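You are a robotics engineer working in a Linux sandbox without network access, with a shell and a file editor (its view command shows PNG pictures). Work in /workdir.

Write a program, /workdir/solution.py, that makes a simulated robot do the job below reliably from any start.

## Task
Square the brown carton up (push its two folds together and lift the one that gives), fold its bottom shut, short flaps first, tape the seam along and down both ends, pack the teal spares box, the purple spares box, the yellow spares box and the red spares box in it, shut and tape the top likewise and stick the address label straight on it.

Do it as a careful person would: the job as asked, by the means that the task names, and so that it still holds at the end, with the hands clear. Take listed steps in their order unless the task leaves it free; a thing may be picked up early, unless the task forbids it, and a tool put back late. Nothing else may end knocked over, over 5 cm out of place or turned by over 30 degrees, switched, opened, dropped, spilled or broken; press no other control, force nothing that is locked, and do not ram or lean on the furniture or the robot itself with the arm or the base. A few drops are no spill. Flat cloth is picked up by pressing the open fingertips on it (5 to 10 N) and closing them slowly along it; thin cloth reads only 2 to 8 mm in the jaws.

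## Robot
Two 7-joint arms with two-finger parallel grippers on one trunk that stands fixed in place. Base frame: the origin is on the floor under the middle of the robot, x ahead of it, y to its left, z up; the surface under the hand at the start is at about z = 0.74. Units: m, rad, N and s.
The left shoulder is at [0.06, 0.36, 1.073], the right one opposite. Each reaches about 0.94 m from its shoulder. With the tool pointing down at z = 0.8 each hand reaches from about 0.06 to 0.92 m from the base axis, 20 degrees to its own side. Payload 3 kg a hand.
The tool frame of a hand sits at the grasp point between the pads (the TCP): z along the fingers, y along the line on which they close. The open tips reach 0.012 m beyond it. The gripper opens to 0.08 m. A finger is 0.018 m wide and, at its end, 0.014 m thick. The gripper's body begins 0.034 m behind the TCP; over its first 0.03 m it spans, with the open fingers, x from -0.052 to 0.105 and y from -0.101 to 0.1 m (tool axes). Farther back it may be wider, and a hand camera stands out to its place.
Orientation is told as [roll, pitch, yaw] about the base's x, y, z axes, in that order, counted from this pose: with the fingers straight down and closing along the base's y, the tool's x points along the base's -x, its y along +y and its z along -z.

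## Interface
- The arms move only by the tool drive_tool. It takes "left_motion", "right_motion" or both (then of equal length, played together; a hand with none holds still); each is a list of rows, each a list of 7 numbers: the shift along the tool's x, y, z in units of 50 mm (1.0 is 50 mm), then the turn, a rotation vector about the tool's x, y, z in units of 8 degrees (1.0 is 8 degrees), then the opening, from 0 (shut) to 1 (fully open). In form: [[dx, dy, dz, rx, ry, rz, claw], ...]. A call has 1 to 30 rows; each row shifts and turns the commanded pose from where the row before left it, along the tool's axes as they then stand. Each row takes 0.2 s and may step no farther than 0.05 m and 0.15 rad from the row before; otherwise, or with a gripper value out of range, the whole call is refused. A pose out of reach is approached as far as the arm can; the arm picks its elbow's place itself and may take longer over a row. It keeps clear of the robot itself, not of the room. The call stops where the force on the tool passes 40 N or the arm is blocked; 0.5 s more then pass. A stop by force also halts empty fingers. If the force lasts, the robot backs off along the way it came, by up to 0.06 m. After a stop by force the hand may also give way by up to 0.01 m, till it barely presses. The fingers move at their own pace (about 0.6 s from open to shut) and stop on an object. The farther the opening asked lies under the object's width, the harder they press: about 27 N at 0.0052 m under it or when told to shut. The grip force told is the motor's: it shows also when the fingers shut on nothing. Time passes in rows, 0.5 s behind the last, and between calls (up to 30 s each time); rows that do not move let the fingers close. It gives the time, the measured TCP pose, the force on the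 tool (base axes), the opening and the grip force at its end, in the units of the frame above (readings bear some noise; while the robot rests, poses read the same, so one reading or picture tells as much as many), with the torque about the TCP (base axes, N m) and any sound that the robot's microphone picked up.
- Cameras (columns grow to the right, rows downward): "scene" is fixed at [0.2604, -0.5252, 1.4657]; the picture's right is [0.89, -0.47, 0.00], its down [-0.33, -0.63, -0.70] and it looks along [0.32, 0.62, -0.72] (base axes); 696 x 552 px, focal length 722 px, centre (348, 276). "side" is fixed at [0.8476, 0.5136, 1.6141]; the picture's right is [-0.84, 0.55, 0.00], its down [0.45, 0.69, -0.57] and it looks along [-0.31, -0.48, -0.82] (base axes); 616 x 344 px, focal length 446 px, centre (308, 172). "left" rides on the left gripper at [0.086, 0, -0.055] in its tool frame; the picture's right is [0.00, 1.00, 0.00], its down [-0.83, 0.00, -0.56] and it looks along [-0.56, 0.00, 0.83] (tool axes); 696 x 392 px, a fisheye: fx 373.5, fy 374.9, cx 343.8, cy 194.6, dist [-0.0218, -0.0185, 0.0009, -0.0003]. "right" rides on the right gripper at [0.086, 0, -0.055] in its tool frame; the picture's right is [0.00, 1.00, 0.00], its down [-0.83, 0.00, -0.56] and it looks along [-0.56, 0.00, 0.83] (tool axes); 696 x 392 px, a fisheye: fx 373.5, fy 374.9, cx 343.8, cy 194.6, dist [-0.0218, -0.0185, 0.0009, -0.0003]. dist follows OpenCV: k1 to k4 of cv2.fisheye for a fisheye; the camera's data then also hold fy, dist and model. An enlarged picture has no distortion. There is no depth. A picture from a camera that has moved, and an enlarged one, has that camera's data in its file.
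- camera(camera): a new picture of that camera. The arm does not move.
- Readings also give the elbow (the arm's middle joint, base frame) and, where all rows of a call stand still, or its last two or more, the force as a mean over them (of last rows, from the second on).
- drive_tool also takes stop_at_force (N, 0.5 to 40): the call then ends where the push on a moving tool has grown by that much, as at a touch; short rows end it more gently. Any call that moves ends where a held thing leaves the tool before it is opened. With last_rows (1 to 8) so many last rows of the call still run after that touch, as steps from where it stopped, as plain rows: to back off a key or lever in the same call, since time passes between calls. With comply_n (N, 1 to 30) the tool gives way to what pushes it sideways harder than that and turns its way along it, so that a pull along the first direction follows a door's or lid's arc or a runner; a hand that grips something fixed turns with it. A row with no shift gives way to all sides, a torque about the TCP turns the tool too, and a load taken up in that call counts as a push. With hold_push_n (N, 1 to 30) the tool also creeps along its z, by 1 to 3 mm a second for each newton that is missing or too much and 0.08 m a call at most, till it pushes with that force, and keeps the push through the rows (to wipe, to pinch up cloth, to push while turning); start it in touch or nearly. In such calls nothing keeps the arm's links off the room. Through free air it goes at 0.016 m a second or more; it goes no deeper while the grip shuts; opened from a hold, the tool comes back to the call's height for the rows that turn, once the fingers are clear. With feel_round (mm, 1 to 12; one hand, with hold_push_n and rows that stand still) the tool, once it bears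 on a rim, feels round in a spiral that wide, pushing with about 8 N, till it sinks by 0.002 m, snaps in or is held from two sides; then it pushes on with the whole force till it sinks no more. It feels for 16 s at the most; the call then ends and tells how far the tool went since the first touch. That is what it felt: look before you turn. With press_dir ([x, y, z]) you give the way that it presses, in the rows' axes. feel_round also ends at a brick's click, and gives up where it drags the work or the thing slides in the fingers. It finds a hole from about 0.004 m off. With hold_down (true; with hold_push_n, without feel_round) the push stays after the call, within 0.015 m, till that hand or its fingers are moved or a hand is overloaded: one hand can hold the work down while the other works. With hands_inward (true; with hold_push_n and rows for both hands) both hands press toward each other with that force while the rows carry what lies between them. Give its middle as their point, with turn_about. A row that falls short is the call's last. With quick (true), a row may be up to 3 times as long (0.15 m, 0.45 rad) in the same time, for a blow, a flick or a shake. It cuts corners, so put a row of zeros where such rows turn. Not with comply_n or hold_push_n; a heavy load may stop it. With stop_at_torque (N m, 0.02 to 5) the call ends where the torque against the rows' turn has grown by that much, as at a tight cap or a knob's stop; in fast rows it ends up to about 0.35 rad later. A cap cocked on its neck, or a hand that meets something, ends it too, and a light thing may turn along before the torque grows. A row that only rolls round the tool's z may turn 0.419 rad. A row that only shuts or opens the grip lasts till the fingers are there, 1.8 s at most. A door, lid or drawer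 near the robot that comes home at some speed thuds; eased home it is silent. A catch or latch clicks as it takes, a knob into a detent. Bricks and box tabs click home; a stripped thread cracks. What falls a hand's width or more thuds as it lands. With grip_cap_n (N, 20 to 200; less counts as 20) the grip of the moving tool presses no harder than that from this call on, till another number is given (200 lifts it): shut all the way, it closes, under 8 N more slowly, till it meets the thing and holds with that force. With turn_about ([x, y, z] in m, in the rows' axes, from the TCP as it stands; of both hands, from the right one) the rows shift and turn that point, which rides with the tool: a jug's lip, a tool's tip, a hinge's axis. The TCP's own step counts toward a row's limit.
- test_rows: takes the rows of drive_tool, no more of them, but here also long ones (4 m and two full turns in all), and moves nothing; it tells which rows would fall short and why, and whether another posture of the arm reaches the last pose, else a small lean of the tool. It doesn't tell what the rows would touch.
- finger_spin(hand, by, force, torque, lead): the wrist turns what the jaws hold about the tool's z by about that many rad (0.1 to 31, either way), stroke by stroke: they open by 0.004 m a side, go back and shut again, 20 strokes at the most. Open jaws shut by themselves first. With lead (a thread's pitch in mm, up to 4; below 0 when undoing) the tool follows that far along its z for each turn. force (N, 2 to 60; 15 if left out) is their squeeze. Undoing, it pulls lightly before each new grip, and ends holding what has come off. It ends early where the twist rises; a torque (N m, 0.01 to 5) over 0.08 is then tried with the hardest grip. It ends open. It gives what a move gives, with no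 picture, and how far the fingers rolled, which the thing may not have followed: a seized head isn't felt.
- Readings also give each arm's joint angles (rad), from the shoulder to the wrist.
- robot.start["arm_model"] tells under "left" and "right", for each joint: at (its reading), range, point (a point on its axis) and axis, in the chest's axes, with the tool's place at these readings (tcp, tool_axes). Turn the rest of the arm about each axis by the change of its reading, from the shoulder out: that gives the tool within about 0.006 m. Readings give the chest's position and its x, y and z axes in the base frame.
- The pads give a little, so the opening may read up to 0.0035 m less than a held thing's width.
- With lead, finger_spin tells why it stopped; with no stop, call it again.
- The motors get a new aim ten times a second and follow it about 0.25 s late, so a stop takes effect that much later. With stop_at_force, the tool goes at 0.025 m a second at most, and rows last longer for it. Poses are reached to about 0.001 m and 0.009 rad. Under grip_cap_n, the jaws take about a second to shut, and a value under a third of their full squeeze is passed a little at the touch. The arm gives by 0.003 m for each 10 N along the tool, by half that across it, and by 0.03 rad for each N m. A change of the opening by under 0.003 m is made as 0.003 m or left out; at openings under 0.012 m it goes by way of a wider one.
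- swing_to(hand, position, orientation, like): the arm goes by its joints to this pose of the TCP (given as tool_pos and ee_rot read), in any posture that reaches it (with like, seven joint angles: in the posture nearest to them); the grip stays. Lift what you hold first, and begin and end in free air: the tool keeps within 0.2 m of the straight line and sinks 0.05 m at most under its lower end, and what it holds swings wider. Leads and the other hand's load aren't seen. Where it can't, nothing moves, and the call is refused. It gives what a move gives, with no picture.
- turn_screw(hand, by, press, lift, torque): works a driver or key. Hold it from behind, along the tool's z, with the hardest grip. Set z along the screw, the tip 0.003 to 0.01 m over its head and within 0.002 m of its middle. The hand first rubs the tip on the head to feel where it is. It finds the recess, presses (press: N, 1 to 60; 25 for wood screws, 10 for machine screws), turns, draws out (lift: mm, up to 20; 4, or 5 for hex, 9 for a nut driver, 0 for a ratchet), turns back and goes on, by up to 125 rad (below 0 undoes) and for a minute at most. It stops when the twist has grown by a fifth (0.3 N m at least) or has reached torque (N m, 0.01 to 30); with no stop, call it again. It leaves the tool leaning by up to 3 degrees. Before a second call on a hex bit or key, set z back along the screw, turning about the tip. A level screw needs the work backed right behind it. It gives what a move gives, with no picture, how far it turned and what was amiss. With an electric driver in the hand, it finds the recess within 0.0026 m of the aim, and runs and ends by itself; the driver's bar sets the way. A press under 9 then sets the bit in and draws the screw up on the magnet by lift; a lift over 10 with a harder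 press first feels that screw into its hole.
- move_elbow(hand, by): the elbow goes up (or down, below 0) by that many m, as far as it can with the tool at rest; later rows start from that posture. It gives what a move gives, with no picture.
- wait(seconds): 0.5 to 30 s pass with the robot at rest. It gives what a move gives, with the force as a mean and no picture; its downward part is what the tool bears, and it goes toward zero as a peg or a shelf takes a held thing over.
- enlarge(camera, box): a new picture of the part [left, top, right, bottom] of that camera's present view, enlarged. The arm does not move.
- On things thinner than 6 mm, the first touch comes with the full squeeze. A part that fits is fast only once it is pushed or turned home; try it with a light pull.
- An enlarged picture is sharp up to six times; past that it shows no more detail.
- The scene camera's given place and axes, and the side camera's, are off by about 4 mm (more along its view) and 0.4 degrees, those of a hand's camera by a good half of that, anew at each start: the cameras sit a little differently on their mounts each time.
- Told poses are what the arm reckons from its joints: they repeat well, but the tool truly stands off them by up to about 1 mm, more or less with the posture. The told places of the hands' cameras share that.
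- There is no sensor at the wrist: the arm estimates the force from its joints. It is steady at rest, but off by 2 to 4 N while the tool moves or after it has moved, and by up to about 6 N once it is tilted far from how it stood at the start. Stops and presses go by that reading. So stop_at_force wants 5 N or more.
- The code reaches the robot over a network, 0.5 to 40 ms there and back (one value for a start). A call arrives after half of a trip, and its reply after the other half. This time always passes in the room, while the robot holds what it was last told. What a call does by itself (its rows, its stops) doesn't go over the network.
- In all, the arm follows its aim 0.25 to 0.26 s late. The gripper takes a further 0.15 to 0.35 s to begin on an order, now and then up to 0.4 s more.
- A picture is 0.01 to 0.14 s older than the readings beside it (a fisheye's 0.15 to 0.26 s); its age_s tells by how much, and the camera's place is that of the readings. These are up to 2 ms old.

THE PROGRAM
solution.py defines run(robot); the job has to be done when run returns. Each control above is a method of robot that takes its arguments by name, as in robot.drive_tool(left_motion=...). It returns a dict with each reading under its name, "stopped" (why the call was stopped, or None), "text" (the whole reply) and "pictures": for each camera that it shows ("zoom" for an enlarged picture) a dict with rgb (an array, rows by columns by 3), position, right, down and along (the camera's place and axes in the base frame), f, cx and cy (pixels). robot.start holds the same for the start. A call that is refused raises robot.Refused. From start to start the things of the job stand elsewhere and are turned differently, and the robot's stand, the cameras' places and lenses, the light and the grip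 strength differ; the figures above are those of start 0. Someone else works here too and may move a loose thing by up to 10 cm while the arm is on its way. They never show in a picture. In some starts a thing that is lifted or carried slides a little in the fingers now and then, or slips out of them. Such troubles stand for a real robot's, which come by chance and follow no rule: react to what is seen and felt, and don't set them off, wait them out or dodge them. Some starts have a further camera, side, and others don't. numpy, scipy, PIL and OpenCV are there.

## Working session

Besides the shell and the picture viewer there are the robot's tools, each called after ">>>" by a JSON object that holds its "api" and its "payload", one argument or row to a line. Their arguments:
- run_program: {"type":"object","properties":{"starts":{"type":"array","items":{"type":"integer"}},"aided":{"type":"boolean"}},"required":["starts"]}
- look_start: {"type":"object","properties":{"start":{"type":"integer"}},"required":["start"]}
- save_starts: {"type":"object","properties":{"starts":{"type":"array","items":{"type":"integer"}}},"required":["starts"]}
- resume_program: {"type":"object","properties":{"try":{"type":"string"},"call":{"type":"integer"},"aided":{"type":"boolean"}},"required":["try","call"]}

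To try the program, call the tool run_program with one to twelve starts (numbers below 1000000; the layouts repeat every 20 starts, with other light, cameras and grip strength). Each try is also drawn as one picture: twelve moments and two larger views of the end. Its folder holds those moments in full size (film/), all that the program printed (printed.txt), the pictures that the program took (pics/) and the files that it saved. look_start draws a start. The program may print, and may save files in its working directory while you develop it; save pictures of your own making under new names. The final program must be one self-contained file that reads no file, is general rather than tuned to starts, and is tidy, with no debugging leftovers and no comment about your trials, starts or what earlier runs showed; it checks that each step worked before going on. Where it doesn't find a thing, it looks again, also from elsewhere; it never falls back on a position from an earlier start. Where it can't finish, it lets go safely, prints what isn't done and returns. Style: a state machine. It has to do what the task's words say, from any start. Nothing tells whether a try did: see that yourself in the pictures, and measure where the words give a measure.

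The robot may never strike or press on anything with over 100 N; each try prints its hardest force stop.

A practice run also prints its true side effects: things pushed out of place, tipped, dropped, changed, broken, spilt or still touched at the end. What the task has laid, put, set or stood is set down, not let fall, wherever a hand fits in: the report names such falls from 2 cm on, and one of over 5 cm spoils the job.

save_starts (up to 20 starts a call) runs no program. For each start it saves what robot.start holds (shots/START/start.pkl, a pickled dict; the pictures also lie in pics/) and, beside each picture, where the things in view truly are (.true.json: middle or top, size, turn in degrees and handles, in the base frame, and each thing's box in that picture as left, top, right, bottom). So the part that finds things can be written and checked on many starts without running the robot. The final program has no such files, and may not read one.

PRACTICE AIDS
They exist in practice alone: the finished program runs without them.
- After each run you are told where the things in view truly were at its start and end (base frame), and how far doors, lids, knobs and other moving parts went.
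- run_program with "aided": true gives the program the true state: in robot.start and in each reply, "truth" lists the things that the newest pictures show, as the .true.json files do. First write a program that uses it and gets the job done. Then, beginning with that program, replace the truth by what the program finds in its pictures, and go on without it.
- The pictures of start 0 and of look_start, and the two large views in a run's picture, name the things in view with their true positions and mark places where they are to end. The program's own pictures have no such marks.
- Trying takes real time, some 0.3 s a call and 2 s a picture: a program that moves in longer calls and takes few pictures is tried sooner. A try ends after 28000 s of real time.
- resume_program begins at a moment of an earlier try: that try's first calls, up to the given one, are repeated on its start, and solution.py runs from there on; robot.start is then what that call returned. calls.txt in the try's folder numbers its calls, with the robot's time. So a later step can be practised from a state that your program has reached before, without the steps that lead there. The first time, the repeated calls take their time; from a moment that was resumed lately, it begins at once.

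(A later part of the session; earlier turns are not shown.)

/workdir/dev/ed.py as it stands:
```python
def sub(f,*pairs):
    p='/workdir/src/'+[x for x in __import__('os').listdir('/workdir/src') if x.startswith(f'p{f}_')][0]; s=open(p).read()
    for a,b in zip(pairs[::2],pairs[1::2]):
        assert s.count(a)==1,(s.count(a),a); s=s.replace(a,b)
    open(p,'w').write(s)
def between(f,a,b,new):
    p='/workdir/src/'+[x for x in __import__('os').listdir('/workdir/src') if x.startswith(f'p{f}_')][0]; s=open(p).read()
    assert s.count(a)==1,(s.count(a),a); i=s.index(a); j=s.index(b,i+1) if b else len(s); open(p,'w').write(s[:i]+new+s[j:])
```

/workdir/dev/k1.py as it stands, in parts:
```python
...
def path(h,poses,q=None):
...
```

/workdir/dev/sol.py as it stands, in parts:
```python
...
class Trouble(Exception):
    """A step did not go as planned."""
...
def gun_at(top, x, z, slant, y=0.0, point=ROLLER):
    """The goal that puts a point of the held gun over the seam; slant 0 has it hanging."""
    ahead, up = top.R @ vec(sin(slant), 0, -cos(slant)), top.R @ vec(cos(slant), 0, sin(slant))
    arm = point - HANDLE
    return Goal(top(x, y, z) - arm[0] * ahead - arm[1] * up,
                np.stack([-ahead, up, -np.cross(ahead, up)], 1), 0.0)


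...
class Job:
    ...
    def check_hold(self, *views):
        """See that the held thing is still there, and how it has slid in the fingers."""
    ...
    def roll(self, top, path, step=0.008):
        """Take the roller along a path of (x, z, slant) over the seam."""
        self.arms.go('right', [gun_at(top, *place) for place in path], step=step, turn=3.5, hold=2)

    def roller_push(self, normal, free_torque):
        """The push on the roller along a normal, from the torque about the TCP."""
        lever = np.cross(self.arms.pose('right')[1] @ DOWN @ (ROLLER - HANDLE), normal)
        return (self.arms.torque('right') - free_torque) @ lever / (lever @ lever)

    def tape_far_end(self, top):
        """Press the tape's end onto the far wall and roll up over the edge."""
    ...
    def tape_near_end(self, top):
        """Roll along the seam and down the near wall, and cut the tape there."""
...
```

```bash
cd /workdir && dev/T 82 0 183 208 | sed -E 's/R\[[^]]*\] //' | cut -c1-110; grep -rh "rip" runs/0[3-6]*/printed.txt | sort | uniq -c | sort -rn | head -8; grep -l "push" runs/*/printed.txt | head -20
```

```text
183 tape:1568 L[.507 -.103 .974] F[.4 1.1 3.3] T[.12 .2 .1] w.0561 g.6  
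184 tape:1569 L[.508 -.104 .937] F[-.5 1.1 12.4] T[.35 .32 .07] w.055 g.0  
185 tape_far_end:1595 F[1.7 -2.0 -7.9] T[.19 .39 -.01] w.0219 g27.7  
186 roll:1584 F[2.0 -1.2 -8.2] T[.43 .45 -.03] w.0219 g26.9  
188 roll:1584 F[5.1 1.9 -7.8] T[.62 -.2 -.01] w.0219 g26.4  
189 roll:1584 F[5.9 2.3 -7.7] T[.65 -.4 .0] w.0221 g27.5 ['rip'] 
190 roll:1584 F[4.8 .7 -6.4] T[.33 -.29 -.14] w.0221 g27.1 ['rip'] 
191 roll:1584 F[3.1 1.0 4.3] T[.07 .7 -.08] w.0221 g26.6 ['rip, rip'] 
192 tape:1573 L[.508 -.038 .968] F[.4 1.3 .8] T[-.13 .22 -.08] w.08 g.1  
193 tape:1575 L[.508 -.038 .938] F[-.6 2.0 18.3] T[-.05 .31 .02] w.0798 g.0  
195 roll:1584 F[2.0 .5 .0] T[.45 -.28 -.07] w.023 g26.7 ['rip, rip, rip, rip'] 
196 roll:1584 F[2.0 .2 -4.7] T[.37 .06 .07] w.0225 g27.1 ['rip, rip'] 
198 roll:1584 F[.5 -.3 -7.9] T[-.07 .49 .02] w.0219 g26.9  
199 roll:1584 F[-3.8 -2.8 -7.2] T[-.32 1.03 -.01] w.0223 g27.7 ['rip'] 
200 roll:1584 F[-2.7 -3.0 -6.4] T[-.25 1.0 -.03] w.0223 g27.1 ['rip'] 
201 roll:1584 F[1.6 -1.1 -6.5] T[-.07 .52 -.01] w.0223 g26.9  
202 tape_near_end:1626 F[1.4 -1.8 -8.8] T[.14 .42 -.14] w.0223 g27.0  
203 tape_near_end:1626 F[1.9 -1.3 -9.3] T[.17 .43 .02] w.0223 g27.1  
204 tape_near_end:1626 F[2.0 -1.3 -9.1] T[.16 .45 -.09] w.0223 g26.5  
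205 tape_near_end:1626 F[1.4 -1.4 -9.1] T[.17 .43 -.11] w.0223 g27.4  
206 tape_near_end:1626 F[-1.1 -2.0 -8.6] T[.04 .73 -.12] w.0223 g27.0 ['snap'] 
207 tape_near_end:1632 F[1.7 .2 -7.7] T[.21 .47 .16] w.0223 g26.8  
208 tape:1577 L[.508 -.037 1.03] F[1.4 1.3 -.6] T[-.09 .05 .1] w.08 g.2 F[1.7 -1.5 -8.3] T[.07 .52 -.19] w.022
```

```bash
cd /workdir && python3 - <<'E'
import sys; sys.path.insert(0,'dev')
from ed import *
between(5,"    def roller_push(","    def tape_near_end(",'''    def tape_far_end(self, top):
        """Press the tape's end onto the far wall and roll up over the edge."""
        arms, r = self.arms, ROLLER_RADIUS
        wall, slant = HALF_LENGTH + SKIN, -8
        arms.go('right', [gun_at(top, 0.15, 0.03, 0, y=-0.05), gun_at(top, 0.15, -0.03, slant)])
        for depth in (0.001, 0.003, 0.005, 0.007, 0.009):
            self.roll(top, [(wall + r + 0.006, -0.02, slant), (wall + r + 0.006, -TAPE_LEG, slant)])
            self.check_hold()
            arms.heard, x = '', wall + r - depth
            self.roll(top, [(x, -TAPE_LEG, slant)], step=0.004)
            self.roll(top, [(x, -0.03, slant)])
            self.roll(top, [(x, -0.015, slant)])
            self.roll(top, [(x, 0, slant)])
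            if 'rip' in arms.heard:
                break
        else:
            raise Trouble('the tape does not stick to the far wall')
        self.roll(top, [(x - 0.002, 0.006, slant), (wall - 0.002, r - 0.002, slant),
                        (wall - 0.012, r - 0.003, slant), (wall - 0.025, r - 0.006, slant),
                        (0.07, r - 0.006, -5)])

''')
E
dev/S "ck='/workdir/runs/082_start9/ck117.pkl',until='lay_down'"
```

```text
(no output)
```

>>> {"api": "resume_program", "payload": {
  "try": "082_start9",
  "call": 117,
  "aided": true
}}

```text
start 9: the program ran to its end; ended at 502 s after 112 calls; force stops 0; side effects: none; picture: runs/083_start9/film.png
truly, at the start (base frame, m): brown carton middle [0.483, -0.061, 0.742], turned -90.0 degrees; teal spares box middle [0.356, 0.342, 0.76], turned -24.0 degrees; brown carton inside top [0.439, -0.061, 0.823], turned -90.0 degrees; purple spares box middle [0.37, 0.115, 0.761], turned -103.0 degrees; yellow spares box middle [0.443, 0.244, 0.756], turned 66.0 degrees; red spares box middle [0.545, 0.331, 0.752], turned 161.0 degrees; address label middle [0.556, 0.165, 0.815], turned -78.0 degrees; brown carton back wall middle [0.482, -0.221, 0.751], turned to 178.0 degrees (shut 90.0, open 0.0); brown carton back top flap middle [0.574, -0.222, 0.751], turned to 0.0 degrees (shut 90.0, open 0.0); brown carton right wall middle [0.482, -0.251, 0.745], turned to 2.0 degrees (shut 90.0, open 0.0); brown carton back bottom flap middle [0.391, -0.221, 0.751], turned to 0.0 degrees (shut 90.0, open 0.0); brown carton left wall middle [0.484, -0.031, 0.748], turned to 2.0 degrees (shut 90.0, open 0.0); label feeder middle [0.582, 0.171, 0.777], turned -78.0 degrees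; brown carton right top flap middle [0.57, -0.252, 0.745], turned to -0.0 degrees (shut 90.0, open 0.0); brown carton front top flap middle [0.575, -0.062, 0.742], turned to 0.0 degrees (shut 90.0, open 0.0); brown carton right bottom flap middle [0.395, -0.251, 0.745], turned to -0.0 degrees (shut 90.0, open 0.0)
truly, at the end (base frame, m): brown carton middle [0.378, -0.072, 0.871], turned -157.0 degrees; teal spares box middle [0.356, 0.342, 0.76], turned -24.0 degrees; brown carton inside top [0.41, -0.147, 0.916], turned -157.0 degrees; purple spares box middle [0.37, 0.115, 0.761], turned -103.0 degrees; yellow spares box middle [0.443, 0.244, 0.756], turned 66.0 degrees; red spares box middle [0.545, 0.331, 0.752], turned 161.0 degrees; address label middle [0.556, 0.165, 0.815], turned -78.0 degrees; brown carton back bottom flap middle [0.426, -0.193, 0.947], turned to 53.2 degrees (shut 90.0, open 0.0); brown carton back wall middle [0.439, -0.223, 0.871], turned to 91.4 degrees (shut 90.0, open 0.0); brown carton left bottom flap middle [0.473, -0.118, 0.914], turned to 95.7 degrees (shut 90.0, open 0.0); brown carton front bottom flap middle [0.391, -0.102, 0.946], turned to 53.5 degrees (shut 90.0, open 0.0); brown carton right bottom flap middle [0.343, -0.176, 0.919], turned to 88.4 degrees (shut 90.0, open 0.0); brown carton left wall middle [0.511, -0.103, 0.871], turned to 88.6 degrees (shut 90.0, open 0.0); brown carton back top flap middle [0.439, -0.223, 0.78], turned to 0.3 degrees (shut 90.0, open 0.0); brown carton right wall middle [0.306, -0.192, 0.871], turned to 88.6 degrees (shut 90.0, open 0.0); label feeder middle [0.582, 0.171, 0.777], turned -78.0 degrees
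truly, parts that move: brown carton back wall turns from 90 (shut) to 0 (open) degrees: 178 at the start, 45.9 to 178 on the way, 91.4 at the end; brown carton back top flap turns from 90 (shut) to 0 (open) degrees: 0 at the start, -0.1 to 1.7 on the way, 0.3 at the end; brown carton right wall turns from 90 (shut) to 0 (open) degrees: 2 at the start, 2 to 134.1 on the way, 88.6 at the end; brown carton back bottom flap turns from 90 (shut) to 0 (open) degrees: 0 at the start, -27.7 to 90.3 on the way, 53.2 at the end; brown carton left wall turns from 90 (shut) to 0 (open) degrees: 2 at the start, 2 to 134.1 on the way, 88.6 at the end; brown carton right top flap turns from 90 (shut) to 0 (open) degrees: -0 at the start, -0 to -0 on the way, 0 at the end; brown carton front top flap turns from 90 (shut) to 0 (open) degrees: 0 at the start, 0 to 2.2 on the way, 0.4 at the end; brown carton right bottom flap turns from 90 (shut) to 0 (open) degrees: -0 at the start, -0 to 144.4 on the way, 88.4 at the end
tape: the tape was not cut
letting go: stopped in row 14 (right hand): the held thing left the tool; the commanded pose is now the measured one
letting go: the right hand has lost what it held
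tape: not found: Gun
Not done: tape its bottom, pack the boxes, fold its top shut, tape its top, stick the label on
```

```bash
cd /workdir && dev/L | grep -v find | cut -c1-150; dev/T 83 9 137 190 | sed -E 's/R\[[^]]*\] //' | cut -c1-100
```

```text
== /workdir/runs/083_start9
[117|303s] tape
     126 near Gun[0.544 -0.453] [13.9] s0.93 err[-2.2 0.9 0.9]
     130 held Gun [0.0 1.3 -0.7 -1.3] s0.82 true[-2.0 -0.0 1.0] tilt0
     134 held Gun [0.1 0.7 1.8 0.6] s0.63 true[-1.0 1.0 1.0] tilt90
     136 near Carton/So[0.484 -0.173] [28.0 2.0 88.0 87.0 53.0 55.0] s0.92 err[0.8 -0.5] z0.871 yaw -152.0 bb=52 fb=50 rb=89 lb=96 rw=88 bw=92 lw=88
     141 held Gun [0.0 0.6 1.5 0.5] s0.95 true[-1.0 0.0 1.0] tilt90
     147 held Gun [0.0 0.5 1.3 0.4] s0.95 true[-0.0 0.0 1.0] tilt90
     153 held Gun [0.0 0.5 1.2 0.2] s0.94 true[-2.0 1.0 1.0] tilt90
     159 held Gun [0.0 0.5 1.3 0.2] s0.95 true[-1.0 0.0 1.0] tilt90
     165 held Gun [0.0 0.6 1.5 0.1] s0.93 true[-2.0 -0.0 1.0] tilt90
    170 roll:1584 drive_tool ['snap, rip']  
     173 held Gun [-0.0 0.6 0.4 -0.9] s0.87 true[-8.0 1.0 1.0] tilt90
     176 SLID Gun [-0.0 1.8 1.0 -19.3] s0.91 true[-10.0 -1.0 -17.0] tilt80
!! tape: the tape was not cut
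     192 SLID Gun [-0.0 2.5 1.8 -23.5] s0.03 true[-6.0 -0.0 30.0] tilt94
    193 put_down:1266 drive_tool  stopped in row 14 (right hand): the held thing left the tool; the commanded pose is now the measured 
!! letting go: stopped in row 14 (right hand): the held thing left the tool; the commanded pose is now the measured one
!! letting go: the right hand has lost what it held
[201|457s] tape
     208 MISS Gun[0.544 -0.453] [13.9] s0.17
     214 MISS Gun[0.544 -0.453] [13.9] s0.21
     220 MISS Gun[0.544 -0.453] [13.9] s0.55
     226 MISS Gun[0.544 -0.453] [13.9] s0.23
!! tape: not found: Gun
!! Not done: tape its bottom, pack the boxes, fold its top shut, tape its top, stick the label on
END done 2 {('tape', 0, 4): 4} 502s
137 tape:1568 L[.456 -.19 .974] F[.5 -.1 3.1] T[-.04 .0 .04] w.056 g.3  
138 tape:1569 L[.456 -.19 .937] F[.6 -.2 13.3] T[.03 -.07 .13] w.0544 g.1  
139 tape_far_end:1590 F[-1.9 .9 -4.0] T[-.07 -.09 -.24] w.022 g21.3  
140 roll:1584 F[-.8 .2 -4.8] T[.03 .07 .0] w.022 g21.3  
142 roll:1584 F[1.8 1.4 -4.7] T[.25 -.26 -.02] w.022 g21.2  
143 roll:1584 F[2.2 1.7 -6.6] T[.41 -.38 -.25] w.022 g2.6  
144 roll:1584 F[1.2 1.2 -6.2] T[.05 -.5 -.44] w.022 g21.6  
145 roll:1584 F[.7 1.5 -5.5] T[.27 -.04 -.11] w.022 g21.0  
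146 roll:1584 F[-2.1 -.1 -4.3] T[.18 -.03 -.02] w.022 g2.8  
148 roll:1584 F[2.1 3.6 -4.1] T[.48 -.43 -.19] w.022 g2.2  
149 roll:1584 F[1.7 2.3 -7.2] T[.51 -.43 -.21] w.022 g2.8  
150 roll:1584 F[1.2 1.2 -6.8] T[.35 -.49 -.43] w.022 g2.8  
151 roll:1584 F[3.2 1.8 -5.9] T[.4 -.13 -.17] w.022 g21.1  
152 roll:1584 F[.7 .2 -3.8] T[-.08 .04 -.06] w.022 g21.0  
154 roll:1584 F[2.6 3.6 -7.2] T[.46 -.32 -.28] w.022 g2.8  
155 roll:1584 F[3.9 2.7 -8.4] T[.54 -.33 -.31] w.022 g21.6  
156 roll:1584 F[2.0 2.9 -9.0] T[.59 -.44 -.45] w.022 g2.8  
157 roll:1584 F[2.9 1.2 -7.3] T[.55 -.5 -.08] w.022 g2.6  
158 roll:1584 F[-.4 1.6 -5.0] T[-.08 -.02 .03] w.022 g21.2  
160 roll:1584 F[3.0 2.3 -5.3] T[.46 -.66 -.08] w.0222 g21.1  
161 roll:1584 F[3.1 2.0 -6.4] T[.43 -.42 -.24] w.0222 g2.5  
162 roll:1584 F[2.6 1.9 -9.3] T[.86 -.29 -.42] w.0222 g2.9  
163 roll:1584 F[1.1 2.6 -6.3] T[.37 -.41 -.45] w.0222 g21.3  
164 roll:1584 F[-1.5 .3 -3.0] T[-.17 -.2 -.04] w.022 g21.2  
166 roll:1584 F[4.3 2.8 -5.1] T[.42 -.36 -.03] w.0224 g21.2 ['rip'] 
167 roll:1584 F[.8 1.8 -6.0] T[.4 -.42 -.57] w.0224 g21.3  
168 roll:1584 F[1.5 2.6 -7.4] T[.43 -.43 -.24] w.0224 g2.9  
169 roll:1584 F[2.0 2.7 -5.4] T[.24 -.4 -.24] w.0224 g21.4  
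170 roll:1584 F[5.0 4.2 -2.4] T[.42 -.81 .04] w.0274 g2.6 ['snap, rip'] 
171 tape:1573 L[.454 -.124 .968] F[.4 1.0 2.7] T[-.05 -.05 -.14] w.08 g.1 ['rip'] 
172 tape:1575 L[.455 -.125 .938] F[.6 2.0 21.6] T[.14 .2 -.04] w.08 g.1  
174 roll:1584 F[.9 .6 -.4] T[.29 -.19 -.06] w.0268 g21.0  
175 roll:1584 F[.5 -.3 -3.9] T[.07 .0 -.26] w.0222 g21.3  
177 roll:1584 F[1.4 -.9 .0] T[-.25 -.72 -.38] w.022 g2.9  
178 roll:1584 F[-.8 -3.4 -1.3] T[-.46 -.59 -.83] w.022 g21.2  
179 roll:1584 F[3.2 -13.1 17.2] T[-.59 -2.09 -1.51] w.0228 g2.8  
180 roll:1584 F[5.9 -8.8 12.5] T[-.23 -1.9 -1.4] w.0232 g21.3  
181 tape_near_end:1621 F[2.5 -4.3 -4.2] T[-.74 -.35 -.59] w.0228 g21.1  
182 tape_near_end:1621 F[1.0 -6.1 -1.9] T[-.93 -.1 -.62] w.0228 g21.3  
183 tape_near_end:1621 F[-.3 -4.9 -1.4] T[-.91 -.02 -.56] w.0228 g21.5  
184 tape_near_end:1621 F[.4 -4.0 -2.8] T[-.85 -.05 -.41] w.0228 g21.3  
185 tape_near_end:1621 F[-.9 -5.3 -1.8] T[-.89 -.1 -.52] w.0228 g2.9  
186 tape_near_end:1621 F[-2.5 -7.1 -3.1] T[-.85 -.01 -.72] w.0228 g2.7  
187 tape_near_end:1621 F[-2.3 -7.1 -2.6] T[-.71 -.03 -.85] w.0228 g2.7  
188 let_go:1145 L[.449 -.115 .95] F[.7 1.6 1.7] T[-.26 -.04 -.01] w.08 g.0  
189 rest:239 L[.45 -.114 1.061] F[-.2 -.4 -1.2] T[-.12 -.12 .03] w.08 g.1  
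190 rest:241 L[.54 .3 1.09] F[-.4 -1.1 -.2] T[.05 -.16 -.03] w.08 g.1  
```

```bash
cd /workdir && dev/T 82 9 140 147 | sed -E 's/R\[[^]]*\] //' | cut -c1-110; for r in "79 1" "79 3" "79 4" "79 9" ; do set -- $r; echo "== $r"; grep -E "roll:|tape_near_end" runs/0$1_start$2/trace.txt | sed -E "s/^([0-9]+) .* w0.0([0-9]+) .*el\[[^]]*\]/\1:\2/; s/rip/r/g; s/[]['\, ]//g" | tr '\n' ' '; echo; done
```

```text
140 roll:1584 F[.4 1.8 -4.3] T[.17 .01 -.04] w.022 g21.1  
142 roll:1584 F[4.1 2.8 -5.5] T[.58 .06 .0] w.022 g21.2  
143 roll:1584 F[3.7 3.3 -6.0] T[.67 -.27 .05] w.0222 g2.9  
144 roll:1584 F[3.9 3.9 -5.7] T[.56 -.42 -.02] w.0226 g21.4 ['rip'] 
145 roll:1584 F[4.5 3.5 -5.1] T[.45 -.57 -.07] w.023 g21.3  
146 roll:1584 F[5.7 3.5 -4.3] T[.44 -.52 .11] w.0232 g21.0  
147 let_go:1145 L[.452 -.191 .955] F[-.3 -1.1 1.6] T[-.07 -.15 -.13] w.0566 g1.9  
== 79 1
130:219 131:219r 132:221 133:221rr 134:219rr 137:229rrrrr 138:225rr 139:219 140:222r 141:223r 142:223 143:223 144:223 145:223snap 146:223 
== 79 3
153:22 154:22 155:22r 156:22r 157:22rr 160:223rrrr 161:221rr 162:22 163:22r 164:22r 165:22 166:22 167:22 168:22 169:22snap 170:22 407:22 408:22 409:22r 410:22 411:22r 412:22rr 415:22rrrr 416:22rr 417:22 418:22r 419:22r 420:22 421:22 422:22 423:22snap 424:22 
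== 79 4
141:219 142:219 143:221r 144:221r 145:219rr 148:228rrrr 149:223rr 150:219 151:221r 152:221r 153:221 154:221 155:221 156:221 157:221 158:221snap 159:221 363:219 364:219 365:221r 366:221r 367:219rr 370:237rrrr 371:223rrr 372:219 373:221r 374:221rsnapr 375:221 376:221 377:221 378:221 379:221snap 380:221 
== 79 9
150:22 151:22 152:222 153:222 154:22 157:24 158:224 159:228 160:236 161:286 162:288 163:316 164:316 165:316 166:316 167:316 168:316 169:316 
```

```bash
cd /workdir; wc -l src/*.py; cat src/p1_base.py
```

```text
    3 src/build.py
  247 src/p1_base.py
  296 src/p2_vision.py
  219 src/p3_things.py
  324 src/p4_poses.py
  664 src/p5_job.py
 1753 total
"""Square up, tape, pack and label a folding carton with two arms.

The job is a state machine (class Job). Things are found with the hand cameras,
by fitting the outlines of simple solids to the pictures, and each state checks
its result by sight, force or sound before it names the next one.
"""
import copy
from collections import Counter, namedtuple
from itertools import product

import cv2
import numpy as np
from scipy.spatial.transform import Rotation

# ------------------------------------------------------------------ geometry

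HANDS = ('left', 'right')
SIDE = {'left': 1, 'right': -1}
TABLE = 0.74
UP = np.array([0.0, 0.0, 1.0])
DOWN = np.diag([-1.0, 1.0, -1.0])       # tool axes with the fingers straight down
TIP = 0.012                             # from the TCP to the fingertips
OPENING = 0.08
TRAVEL_HEIGHT = 1.07                    # of the TCP: above all that stands on the table

Goal = namedtuple('Goal', 'p R grip', defaults=(None, None, None))


def vec(*values):
    return np.array(values, float)


def sin(degrees):
    return np.sin(np.radians(degrees))


def cos(degrees):
    return np.cos(np.radians(degrees))


def rx(a):
    return np.array([[1, 0, 0], [0, cos(a), -sin(a)], [0, sin(a), cos(a)]])


def ry(a):
    return np.array([[cos(a), 0, sin(a)], [0, 1, 0], [-sin(a), 0, cos(a)]])


def rz(a):
    return np.array([[cos(a), -sin(a), 0], [sin(a), cos(a), 0], [0, 0, 1]])


def wrap(angle, period=360):
    return (angle + period / 2) % period - period / 2


def easy_yaw(hand, p):
    """The tool's yaw at p that has the wrist in the middle of its range."""
    s = SIDE[hand]
    return 1.2 * np.degrees(np.arctan2(p[1] - s * 0.36, p[0] - 0.06)) - s * 45


def twist(hand, goal):
    """How far a tool is turned about the vertical, counted within the range of its wrist."""
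    *_, z, w = Rotation.from_matrix(goal[1] @ DOWN).as_quat()
    middle = easy_yaw(hand, goal[0])
    return middle + wrap(np.degrees(2 * np.arctan2(z, w)) - middle)


def degrees(rotation):
    return np.degrees(rotation.magnitude())


def apart(a, b):
    """A distance between two poses, in which a degree counts as 2 mm."""
    return np.linalg.norm(a[0] - b[0]) + 0.002 * degrees(Rotation.from_matrix(a[1].T @ b[1]))


def overhead(hand, p):
    """The place at travelling height over p, or as near to that as the arm reaches."""
    shoulder = vec(0.06, SIDE[hand] * 0.36, max(p[2], TRAVEL_HEIGHT))
    outward = vec(p[0], p[1], shoulder[2]) - shoulder
    return shoulder + outward * min(1.0, 0.67 / np.linalg.norm(outward))


def at_height(p, z):
    return vec(p[0], p[1], z)


class Frame:
    """An upright frame: frame(x, y, z) is that point in base coordinates."""

    def __init__(self, x, y, yaw, z=TABLE):
        self.origin = vec(x, y, z)
        self.yaw = yaw
        self.R = rz(yaw)

    def __call__(self, x=0.0, y=0.0, z=0.0):
        return self.origin + self.R @ vec(x, y, z)

    def moved(self, x=0.0, y=0.0, z=0.0):
        x, y, z = self(x, y, z)
        return Frame(x, y, self.yaw, z)

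    def to_base(self, points):
        return points @ self.R.T + self.origin

    def to_local(self, points):
        return (points - self.origin) @ self.R


class Trouble(Exception):
    """A step did not go as planned."""


# ---------------------------------------------------------------------- arms

class Arms:
    """Turns goals in the base frame into the rows of drive_tool."""

    USUAL_JOINTS = vec(0.2, -0.2, -0.1, 2.2, 0.0, 1.1, 0.1)

    def __init__(self, robot):
        self.robot = robot
        self.reading = robot.start
        self.aim = {hand: self.pose(hand) for hand in HANDS}
        self.grip = {hand: min(1.0, self.width(hand) / OPENING) for hand in HANDS}
        self.heard = ''
        self.way_back = {}              # after a stop: goals a little way back on the path

    def pose(self, hand):
        turn = Rotation.from_euler('xyz', self.reading[hand + '_ee_rot']).as_matrix()
        return np.array(self.reading[hand + '_tool_pos']), turn @ DOWN

    def force(self, hand):
        return np.array(self.reading[hand + '_force'])

    def torque(self, hand):
        return np.array(self.reading[hand + '_wrist_torque'])

    def width(self, hand):
        return self.reading[hand + '_grip_width']

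    def joints(self, hand):
        return np.array(self.reading[hand + '_joint angles'])

    def note(self, reply):
        self.reading = reply
        self.heard += ''.join(line for line in reply['text'].split('\n')
                              if line.startswith('heard'))

    def trail(self, goals, step, turn):
        """For each hand, its goals row by row; the hands pass their k-th goals together."""
        trails = {hand: [Goal(*self.aim[hand], self.grip[hand])] for hand in goals}
        for k in range(max(map(len, goals.values()))):
            legs, count = {}, 1
            for hand, path in goals.items():
                start = trails[hand][-1]
                p, R, grip = (old if new is None else new
                              for old, new in zip(start, path[min(k, len(path) - 1)]))
                shift, spin = p - start.p, Rotation.from_matrix(start.R.T @ R)
                legs[hand] = start, shift, spin, float(grip)
                count = max(count, np.linalg.norm(shift) / step, degrees(spin) / turn)
            for hand, (start, shift, spin, grip) in legs.items():
                trails[hand] += [Goal(start.p + u * shift, start.R @ (spin ** u).as_matrix(), grip)
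                                 for u in np.linspace(0, 1, int(np.ceil(count - 1e-6)) + 1)[1:]]
        return trails

    @staticmethod
    def row(start, end):
        spin = Rotation.from_matrix(start.R.T @ end.R).as_rotvec(degrees=True)
        return [*(start.R.T @ (end.p - start.p) / 0.05).tolist(), *(spin / 8).tolist(), end.grip]

    def move(self, left=None, right=None, step=0.04, turn=7.0, hold=0, touch=None):
        """Go through the goals. With touch (N), stop there and return True."""
        goals = {hand: path if isinstance(path, list) else [path]
                 for hand, path in zip(HANDS, (left, right)) if path is not None}
        trails = {hand: trail + trail[-1:] * hold
                  for hand, trail in self.trail(goals, step, turn).items()}
        options = {} if touch is None else {'stop_at_force': touch}
        self.way_back = {}
        for first in range(0, max(map(len, trails.values())) - 1, 30):
            parts = {hand: trail[first:first + 31] for hand, trail in trails.items()}
            self.note(self.robot.drive_tool(**options, **{
                hand + '_motion': list(map(self.row, part, part[1:]))
                for hand, part in parts.items()}))
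            for hand, part in parts.items():
                self.aim[hand], self.grip[hand] = part[-1][:2], part[-1].grip
            stopped = self.reading['stopped']
            if stopped or 'out of reach' in self.reading['text']:
                self.settle(*goals)
                if touch and stopped and 'limit' not in stopped and 'blocked' not in stopped:
                    return True
                for hand, trail in trails.items():
                    gaps = [apart(goal, self.aim[hand]) for goal in trail[:first + 31]]
                    behind = [goal for goal, gap in zip(trail[:np.argmin(gaps) + 1], gaps)
                              if gap > 0.03] or trail[:1]
                    self.way_back[hand] = Goal(*behind[-1][:2])
                raise Trouble(stopped or 'a pose was out of reach')
        return False

    def go(self, hand, path, **options):
        return self.move(**{hand: path}, **options)

    def both(self, pairs, **options):
        """Move along a list of (left goal, right goal)."""
        return self.move([a for a, _ in pairs], [b for _, b in pairs], **options)

    def shifted(self, hand, shift):
        return Goal(self.aim[hand][0] + shift)

    def settle(self, *hands):
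        """Count the next moves from where the hands really are."""
        for hand in hands:
            self.aim[hand] = self.pose(hand)

    def wait(self, seconds):
        self.note(self.robot.wait(seconds=seconds))

    def travel(self, left=None, right=None, **options):
        """Go up, across and down to the goals, turning the wrist the way that it can."""
        paths = {}
        for hand, goal in zip(HANDS, (left, right)):
            if goal is not None:
                p, R = self.aim[hand]
                start, end = overhead(hand, p), overhead(hand, goal.p)
                midway = rz((twist(hand, (p, R)) + twist(hand, goal)) / 2) @ DOWN
                paths[hand] = [Goal(start), Goal((start + end) / 2, midway),
                               goal._replace(p=end), goal]
        self.move(**paths, **options)

    def rest(self, *hands):
        """Take empty hands up and to their own sides, with the arms in the usual posture."""
        for hand in hands:
            s, p = SIDE[hand], self.aim[hand][0]
            place = vec(0.54, s * 0.3, TRAVEL_HEIGHT + 0.02)
            usual = self.USUAL_JOINTS * vec(s, 1, s, 1, s, 1, 1)
            if p[2] < TRAVEL_HEIGHT - 0.005:
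                self.go(hand, Goal(overhead(hand, p)))
            if apart(self.aim[hand], (place, DOWN)) > 0.01:
                self.note(self.robot.swing_to(hand=hand, position=place.tolist(),
                                              orientation=[0.0] * 3, like=usual.tolist()))
                self.settle(hand)
                if self.reading['stopped']:
                    raise Trouble(self.reading['stopped'])
```

```bash
cd /workdir; cat src/p2_vision.py
```

```text
# -------------------------------------------------------------------- vision

CAMERA = vec(0.086, 0.0, -0.055)        # a hand's camera in its tool frame
CAMERA_TILT = 34.3

COLOURS = {                             # hue, its tolerance, least and most saturation
    'brown': (-58, 13, 0.20, 0.70),
    'orange': (-60, 12, 0.47, 9.0),
    'yellow': (-79, 9, 0.30, 9.0),
    'red': (-5, 20, 0.20, 9.0),
    'teal': (178, 25, 0.12, 9.0),
    'purple': (64, 22, 0.18, 9.0),
}

CELL = 0.004                            # the grid on which things are searched
GRID = np.stack(np.meshgrid(np.arange(0.05, 1.15, CELL), np.arange(-0.85, 0.85, CELL),
                            indexing='ij'), -1)
BORDER = 56                             # cells round the grid that hold no thing's middle
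PLACES = GRID[BORDER:-BORDER, BORDER:-BORDER]


def viewpoint(target, distance, yaw, tilt):
    """The goal from which the camera faces yaw and sees target, tilt off vertical."""
    R = rz(yaw) @ ry(CAMERA_TILT - 5 - tilt) @ DOWN
    sight = rz(yaw) @ vec(sin(tilt), 0, -cos(tilt))
    return Goal(target - distance * sight - R @ CAMERA, R, 1.0)


def sample(image, uv):
    maps = uv.reshape(len(uv), -1, 2).astype(np.float32)
    found = cv2.remap(image, maps, None, cv2.INTER_LINEAR, borderValue=0)
    return found.reshape(uv.shape[:-1] + image.shape[2:])


def level(outline, z):
    return np.c_[outline, np.full(len(outline), z)]


def prism(outline, low, high):
    """The faces of an upright prism, each with four corners."""
    below, above = level(outline, low), level(outline, high)
    sides = np.stack([below, np.roll(below, 1, 0), np.roll(above, 1, 0), above], 1)
    top = [above[[k, k + 1, -k - 2, -k - 1]] for k in range(len(above) // 2 - 1)]
    return np.concatenate([sides, top])


def rectangle(x0, x1, y0, y1):
    return np.array([[x0, y0], [x1, y0], [x1, y1], [x0, y1]])


def circle(centre, radius, count=24):
    angles = np.linspace(0, 360, count, endpoint=False)
    return centre[:2] + radius * np.c_[cos(angles), sin(angles)]


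class Eye:
    """A hand's camera: how it sits on its mount, and how it renders grey."""

    spread = vec(0.0025, 0.0025, 0.003, 0.25, 0.25, 0.25)

    def __init__(self):
        self.values = np.zeros(6)
        self.prior = np.zeros(6)
        self.grey = None


class View:
    """One picture of a hand's camera."""

    def __init__(self, picture, eye, pose, width):
        self.picture, self.eye = picture, eye
        self.rgb = picture['rgb'].astype(np.float32)
        self.axes = np.array([picture[k] for k in ('right', 'down', 'along')]).T
        self.open = np.zeros(self.rgb.shape[:2], np.float32)
        self.open[3:-3, 3:-3] = 1
        for s in (1, -1):
            finger = prism(rectangle(-0.012, 0.011, s * (width / 2 - 0.003),
                                     s * (width / 2 + 0.028)), -0.034, TIP + 0.002)
            finger[..., 1] -= s * 0.01 * (abs(finger[..., 1]) > width / 2) * (finger[..., 2] > 0)
            self.open *= 1 - self.cover(finger @ pose[1].T + pose[0])
        shades = np.log(cv2.GaussianBlur(self.rgb, (0, 0), 0.8) + 6)
        if eye.grey is None:
            eye.grey = self.table_shade(shades)
        red, green, blue = np.moveaxis(shades - eye.grey, -1, 0)
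        self.hue = np.degrees(np.arctan2(blue - green, red - green))
        self.saturation = np.hypot(blue - green, red - green)
        self.light = np.minimum(np.minimum(red, green), blue)
        self.masks = {}

    def table_shade(self, shades):
        uv = self.project(level(GRID[90:180:2, 90:340:2].reshape(-1, 2), TABLE))
        found = sample(shades, uv[sample(self.open, uv) > 0.99])
        tint = np.ptp(found, axis=1)
        return np.median(found[tint < np.percentile(tint, 25) + 0.08], axis=0)

    def project(self, points):
        pic, mount = self.picture, self.eye.values
        q = (points - pic['position']) @ self.axes - mount[:3]
        q = q - np.cross(np.radians(mount[3:]), q)
        radius = np.maximum(np.hypot(q[..., 0], q[..., 1]), 1e-9)
        angle = np.minimum(np.arctan2(radius, q[..., 2]), 1.4)
        angle = angle * np.polyval([*pic['dist'][::-1], 1], angle ** 2)
        scale = (angle / radius)[..., None] * (pic['f'], pic['fy'])
        return q[..., :2] * scale + (pic['cx'], pic['cy'])

    def cover(self, faces):
        """Where in the picture these faces lie."""
        steps = np.linspace(0, 1, 6, endpoint=False)[:, None]
        rims = faces[:, :, None] + steps * (np.roll(faces, -1, 1) - faces)[:, :, None]
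        covered = np.zeros(self.rgb.shape[:2], np.uint8)
        for rim in self.project(rims.reshape(len(faces), -1, 3)):
            cv2.fillPoly(covered, [np.round(rim * 16).astype(np.int32)], 1, shift=4)
        return covered.astype(np.float32)

    def mask(self, colour):
        """How much each pixel has this colour: 1 or more where it has."""
        if colour not in self.masks:
            if colour == 'white':
                mask = self.light / 0.3
            elif colour == 'dim':
                mask = 1 - self.light / 0.3
            elif colour == 'dark':
                mask = np.clip(-self.light / 0.35, 0, 1) * (self.saturation < 0.2)
            else:
                hue, tolerance, least, most = COLOURS[colour]
                mask = ((abs(wrap(self.hue - hue)) < tolerance)
                        & (self.saturation > least) & (self.saturation < most))
            self.masks[colour] = mask.astype(np.float32)
        return self.masks[colour]


def around(point, radius):
    """The places within radius of a point."""
    return np.linalg.norm(PLACES - point[:2], axis=-1) < radius


def share(views, colour, points):
    """For each point, the share of the views showing it that show this colour there."""
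    hits, seen = 0.0, 0.0
    for view in views:
        uv = view.project(points)
        shown = sample(view.open, uv)
        hits = hits + shown * np.clip(sample(view.mask(colour), uv), 0, 1)
        seen = seen + shown
    return np.where(seen > 0.5, hits / np.maximum(seen, 0.5), np.nan)


class Thing:
    """A solid on the table. Its values are x, y, yaw and those that shape it."""

    yaws = np.arange(-90, 90, 5)
    shape = ()                          # (usual value, spread) of the further values

    def __init__(self, x=0.0, y=0.0, yaw=0.0):
        self.values = vec(x, y, yaw, *[usual for usual, _ in self.shape])
        self.prior = self.values.copy()
        self.spread = vec(0.02, 0.02, 10, *[spread for _, spread in self.shape])
        self.support = 0.0              # the share of its outline that was found
        self.base = TABLE               # the height of what it stands on

    @property
    def frame(self):
        return Frame(*self.values[:3], self.base)

    def parts(self):
        """[(colour, faces)] in its own frame."""
        raise NotImplementedError

    def marks(self):
        """[(colour, points)]: where it shows which colour, to search by."""
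        raise NotImplementedError

    def search(self, views, allowed):
        """Move to the allowed place where the marks agree best with the views."""
        maps, marks = {}, []
        for colour, points in self.marks():
            for point in points:
                key = colour, round(point[2] / 0.005) * 0.005
                if key not in maps:
                    plane = np.dstack([GRID, np.full(GRID.shape[:2], self.base + key[1])])
                    maps[key] = np.nan_to_num(share(views, colour, plane), nan=0.4)
                marks.append((maps[key], point))
        rows, columns = PLACES.shape[:2]
        self.values[3:] = self.prior[3:]
        best = -1.0
        for yaw in self.yaws:
            total = np.zeros((rows, columns), np.float32)
            for found, point in marks:
                i, j = np.round(rz(yaw) @ point / CELL).astype(int)[:2] + BORDER
                total += found[i:i + rows, j:j + columns]
            total = cv2.blur(total, (3, 3)) * allowed / len(marks)
            cell = np.unravel_index(total.argmax(), total.shape)
            if total[cell] > best:
                best = total[cell]
                self.values[:3] = self.prior[:3] = *PLACES[cell], yaw


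def agreement(thing, views):
    """In pixels, how far the thing's silhouette covers its colour and nothing else."""
    return sum(np.vdot(view.cover(thing.frame.to_base(faces)) * view.open,
                       np.minimum(view.mask(colour), 1) - 0.5)
               for view in views for colour, faces in thing.parts())


def try_values(thing, views, which, choices, margin=0.0):
    """Give some of a thing's values the choice that agrees clearly better with the views."""
    best, best_score = thing.values[which].copy(), agreement(thing, views) + margin
    for choice in choices:
        thing.values[which] = choice
        score = agreement(thing, views)
        if score > best_score:
            best, best_score = choice, score
            thing.prior[which] = choice
    thing.values[which] = best


class Outline:
    """Points of one part's outline, matched to the edges that a view shows."""

    def __init__(self, thing, part, view, reach):
        self.thing, self.part, self.view = thing, part, view
        colour, faces = thing.parts()[part]
        faces = thing.frame.to_base(faces)
        corners = faces.shape[1]
        ends = view.project(faces)
        counts = (np.linalg.norm(np.roll(ends, -1, 1) - ends, axis=-1) // 6 + 1).astype(int)
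        self.first = np.repeat(np.arange(counts.size), counts.ravel())
        self.second = self.first // corners * corners + (self.first + 1) % corners
        self.along = np.concatenate([(np.arange(n) + 0.5) / n for n in counts.ravel()])[:, None]
        uv = self.pixels()
        run = self.pixels(0.01) - uv
        normal = run[:, ::-1] * (1, -1) / (np.linalg.norm(run, axis=1, keepdims=True) + 1e-9)
        covered = view.cover(faces)
        ahead, behind = (sample(covered, uv + 2.5 * s * normal) for s in (1, -1))
        self.normal = normal * np.sign(behind - ahead)[:, None]
        lines = uv[:, None] + np.arange(-reach - 3, reach + 4)[:, None] * self.normal[:, None]
        shown = (abs(behind - ahead) > 0.9) & (sample(view.open, lines).min(axis=1) > 0.99)
        self.shown = int(shown.sum())
        profile = sample(view.mask(colour), lines)
        n = 2 * reach + 1
        fall = sum(profile[:, k:k + n] - profile[:, k + 4:k + 4 + n] for k in range(3)) / 3
        offsets = np.arange(-reach, reach + 1)
        nearness = np.minimum(fall, 1) + 0.1 * fall - 0.25 * abs(offsets) / (reach + 3)
        self.edge = uv + offsets[nearness.argmax(axis=1), None] * self.normal
        for _ in range(2):
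            self.edge = self.edge + self.halfway(self.edge)[:, None] * self.normal
        keep = shown & (fall.max(axis=1) > 0.5)
        for name in ('first', 'second', 'along', 'normal', 'edge'):
            setattr(self, name, getattr(self, name)[keep])

    def halfway(self, uv):
        """How far out from uv the colour is halfway between inside and outside."""
        line = uv[:, None] + np.linspace(-2.5, 2.5, 11)[:, None] * self.normal[:, None]
        shades = sample(self.view.rgb, line)
        shades = shades - shades[:, -1:]
        inside = shades[:, :1]
        amount = (shades * inside).sum(-1) / ((inside ** 2).sum(-1) + 1e-3)
        return 5.5 * np.clip(amount, 0, 1).mean(axis=1) - 2.75

    def pixels(self, further=0.0):
        corners = self.thing.frame.to_base(self.thing.parts()[self.part][1]).reshape(-1, 3)
        a, b = corners[self.first], corners[self.second]
        return self.view.project(a + (self.along + further) * (b - a))

    def errors(self):
        return ((self.pixels() - self.edge) * self.normal).sum(axis=1)


def fit(things, views, eyes=(), reaches=(12, 6, 3, 3)):
    """Fit the things' outlines to the views, and with eyes, the cameras' mounts too."""
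    unknowns = [(owner, k) for owner in (*things, *eyes) for k in range(len(owner.values))]
    for reach in reaches:
        outlines = [Outline(thing, part, view, reach) for thing in things
                    for part in range(len(thing.parts())) for view in views]
        matched = [outline for outline in outlines if len(outline.edge)]
        for _ in range(2 if matched else 0):
            errors = [outline.errors() for outline in matched]
            slopes = []
            for owner, k in unknowns:
                owner.values[k] += 0.01 * owner.spread[k]
                slopes.append(np.concatenate([
                    o.errors() - e if owner in (o.thing, o.view.eye) else 0 * e
                    for o, e in zip(matched, errors)]) / 0.01)
                owner.values[k] -= 0.01 * owner.spread[k]
            slopes, errors = np.array(slopes), np.concatenate(errors)
            weights = 0.3 / (1 + (errors / (0.35 * reach)) ** 2)
            pull = vec(*[(o.prior[k] - o.values[k]) / o.spread[k] for o, k in unknowns])
            steps = np.linalg.solve((slopes * weights) @ slopes.T + np.eye(len(unknowns)),
                                    pull - slopes @ (weights * errors))
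            for (owner, k), step in zip(unknowns, steps):
                owner.values[k] += step * owner.spread[k]
    for thing in things:
        own = [outline for outline in outlines if outline.thing is thing]
        thing.support = sum(len(o.edge) for o in own) / max(sum(o.shown for o in own), 20)
```

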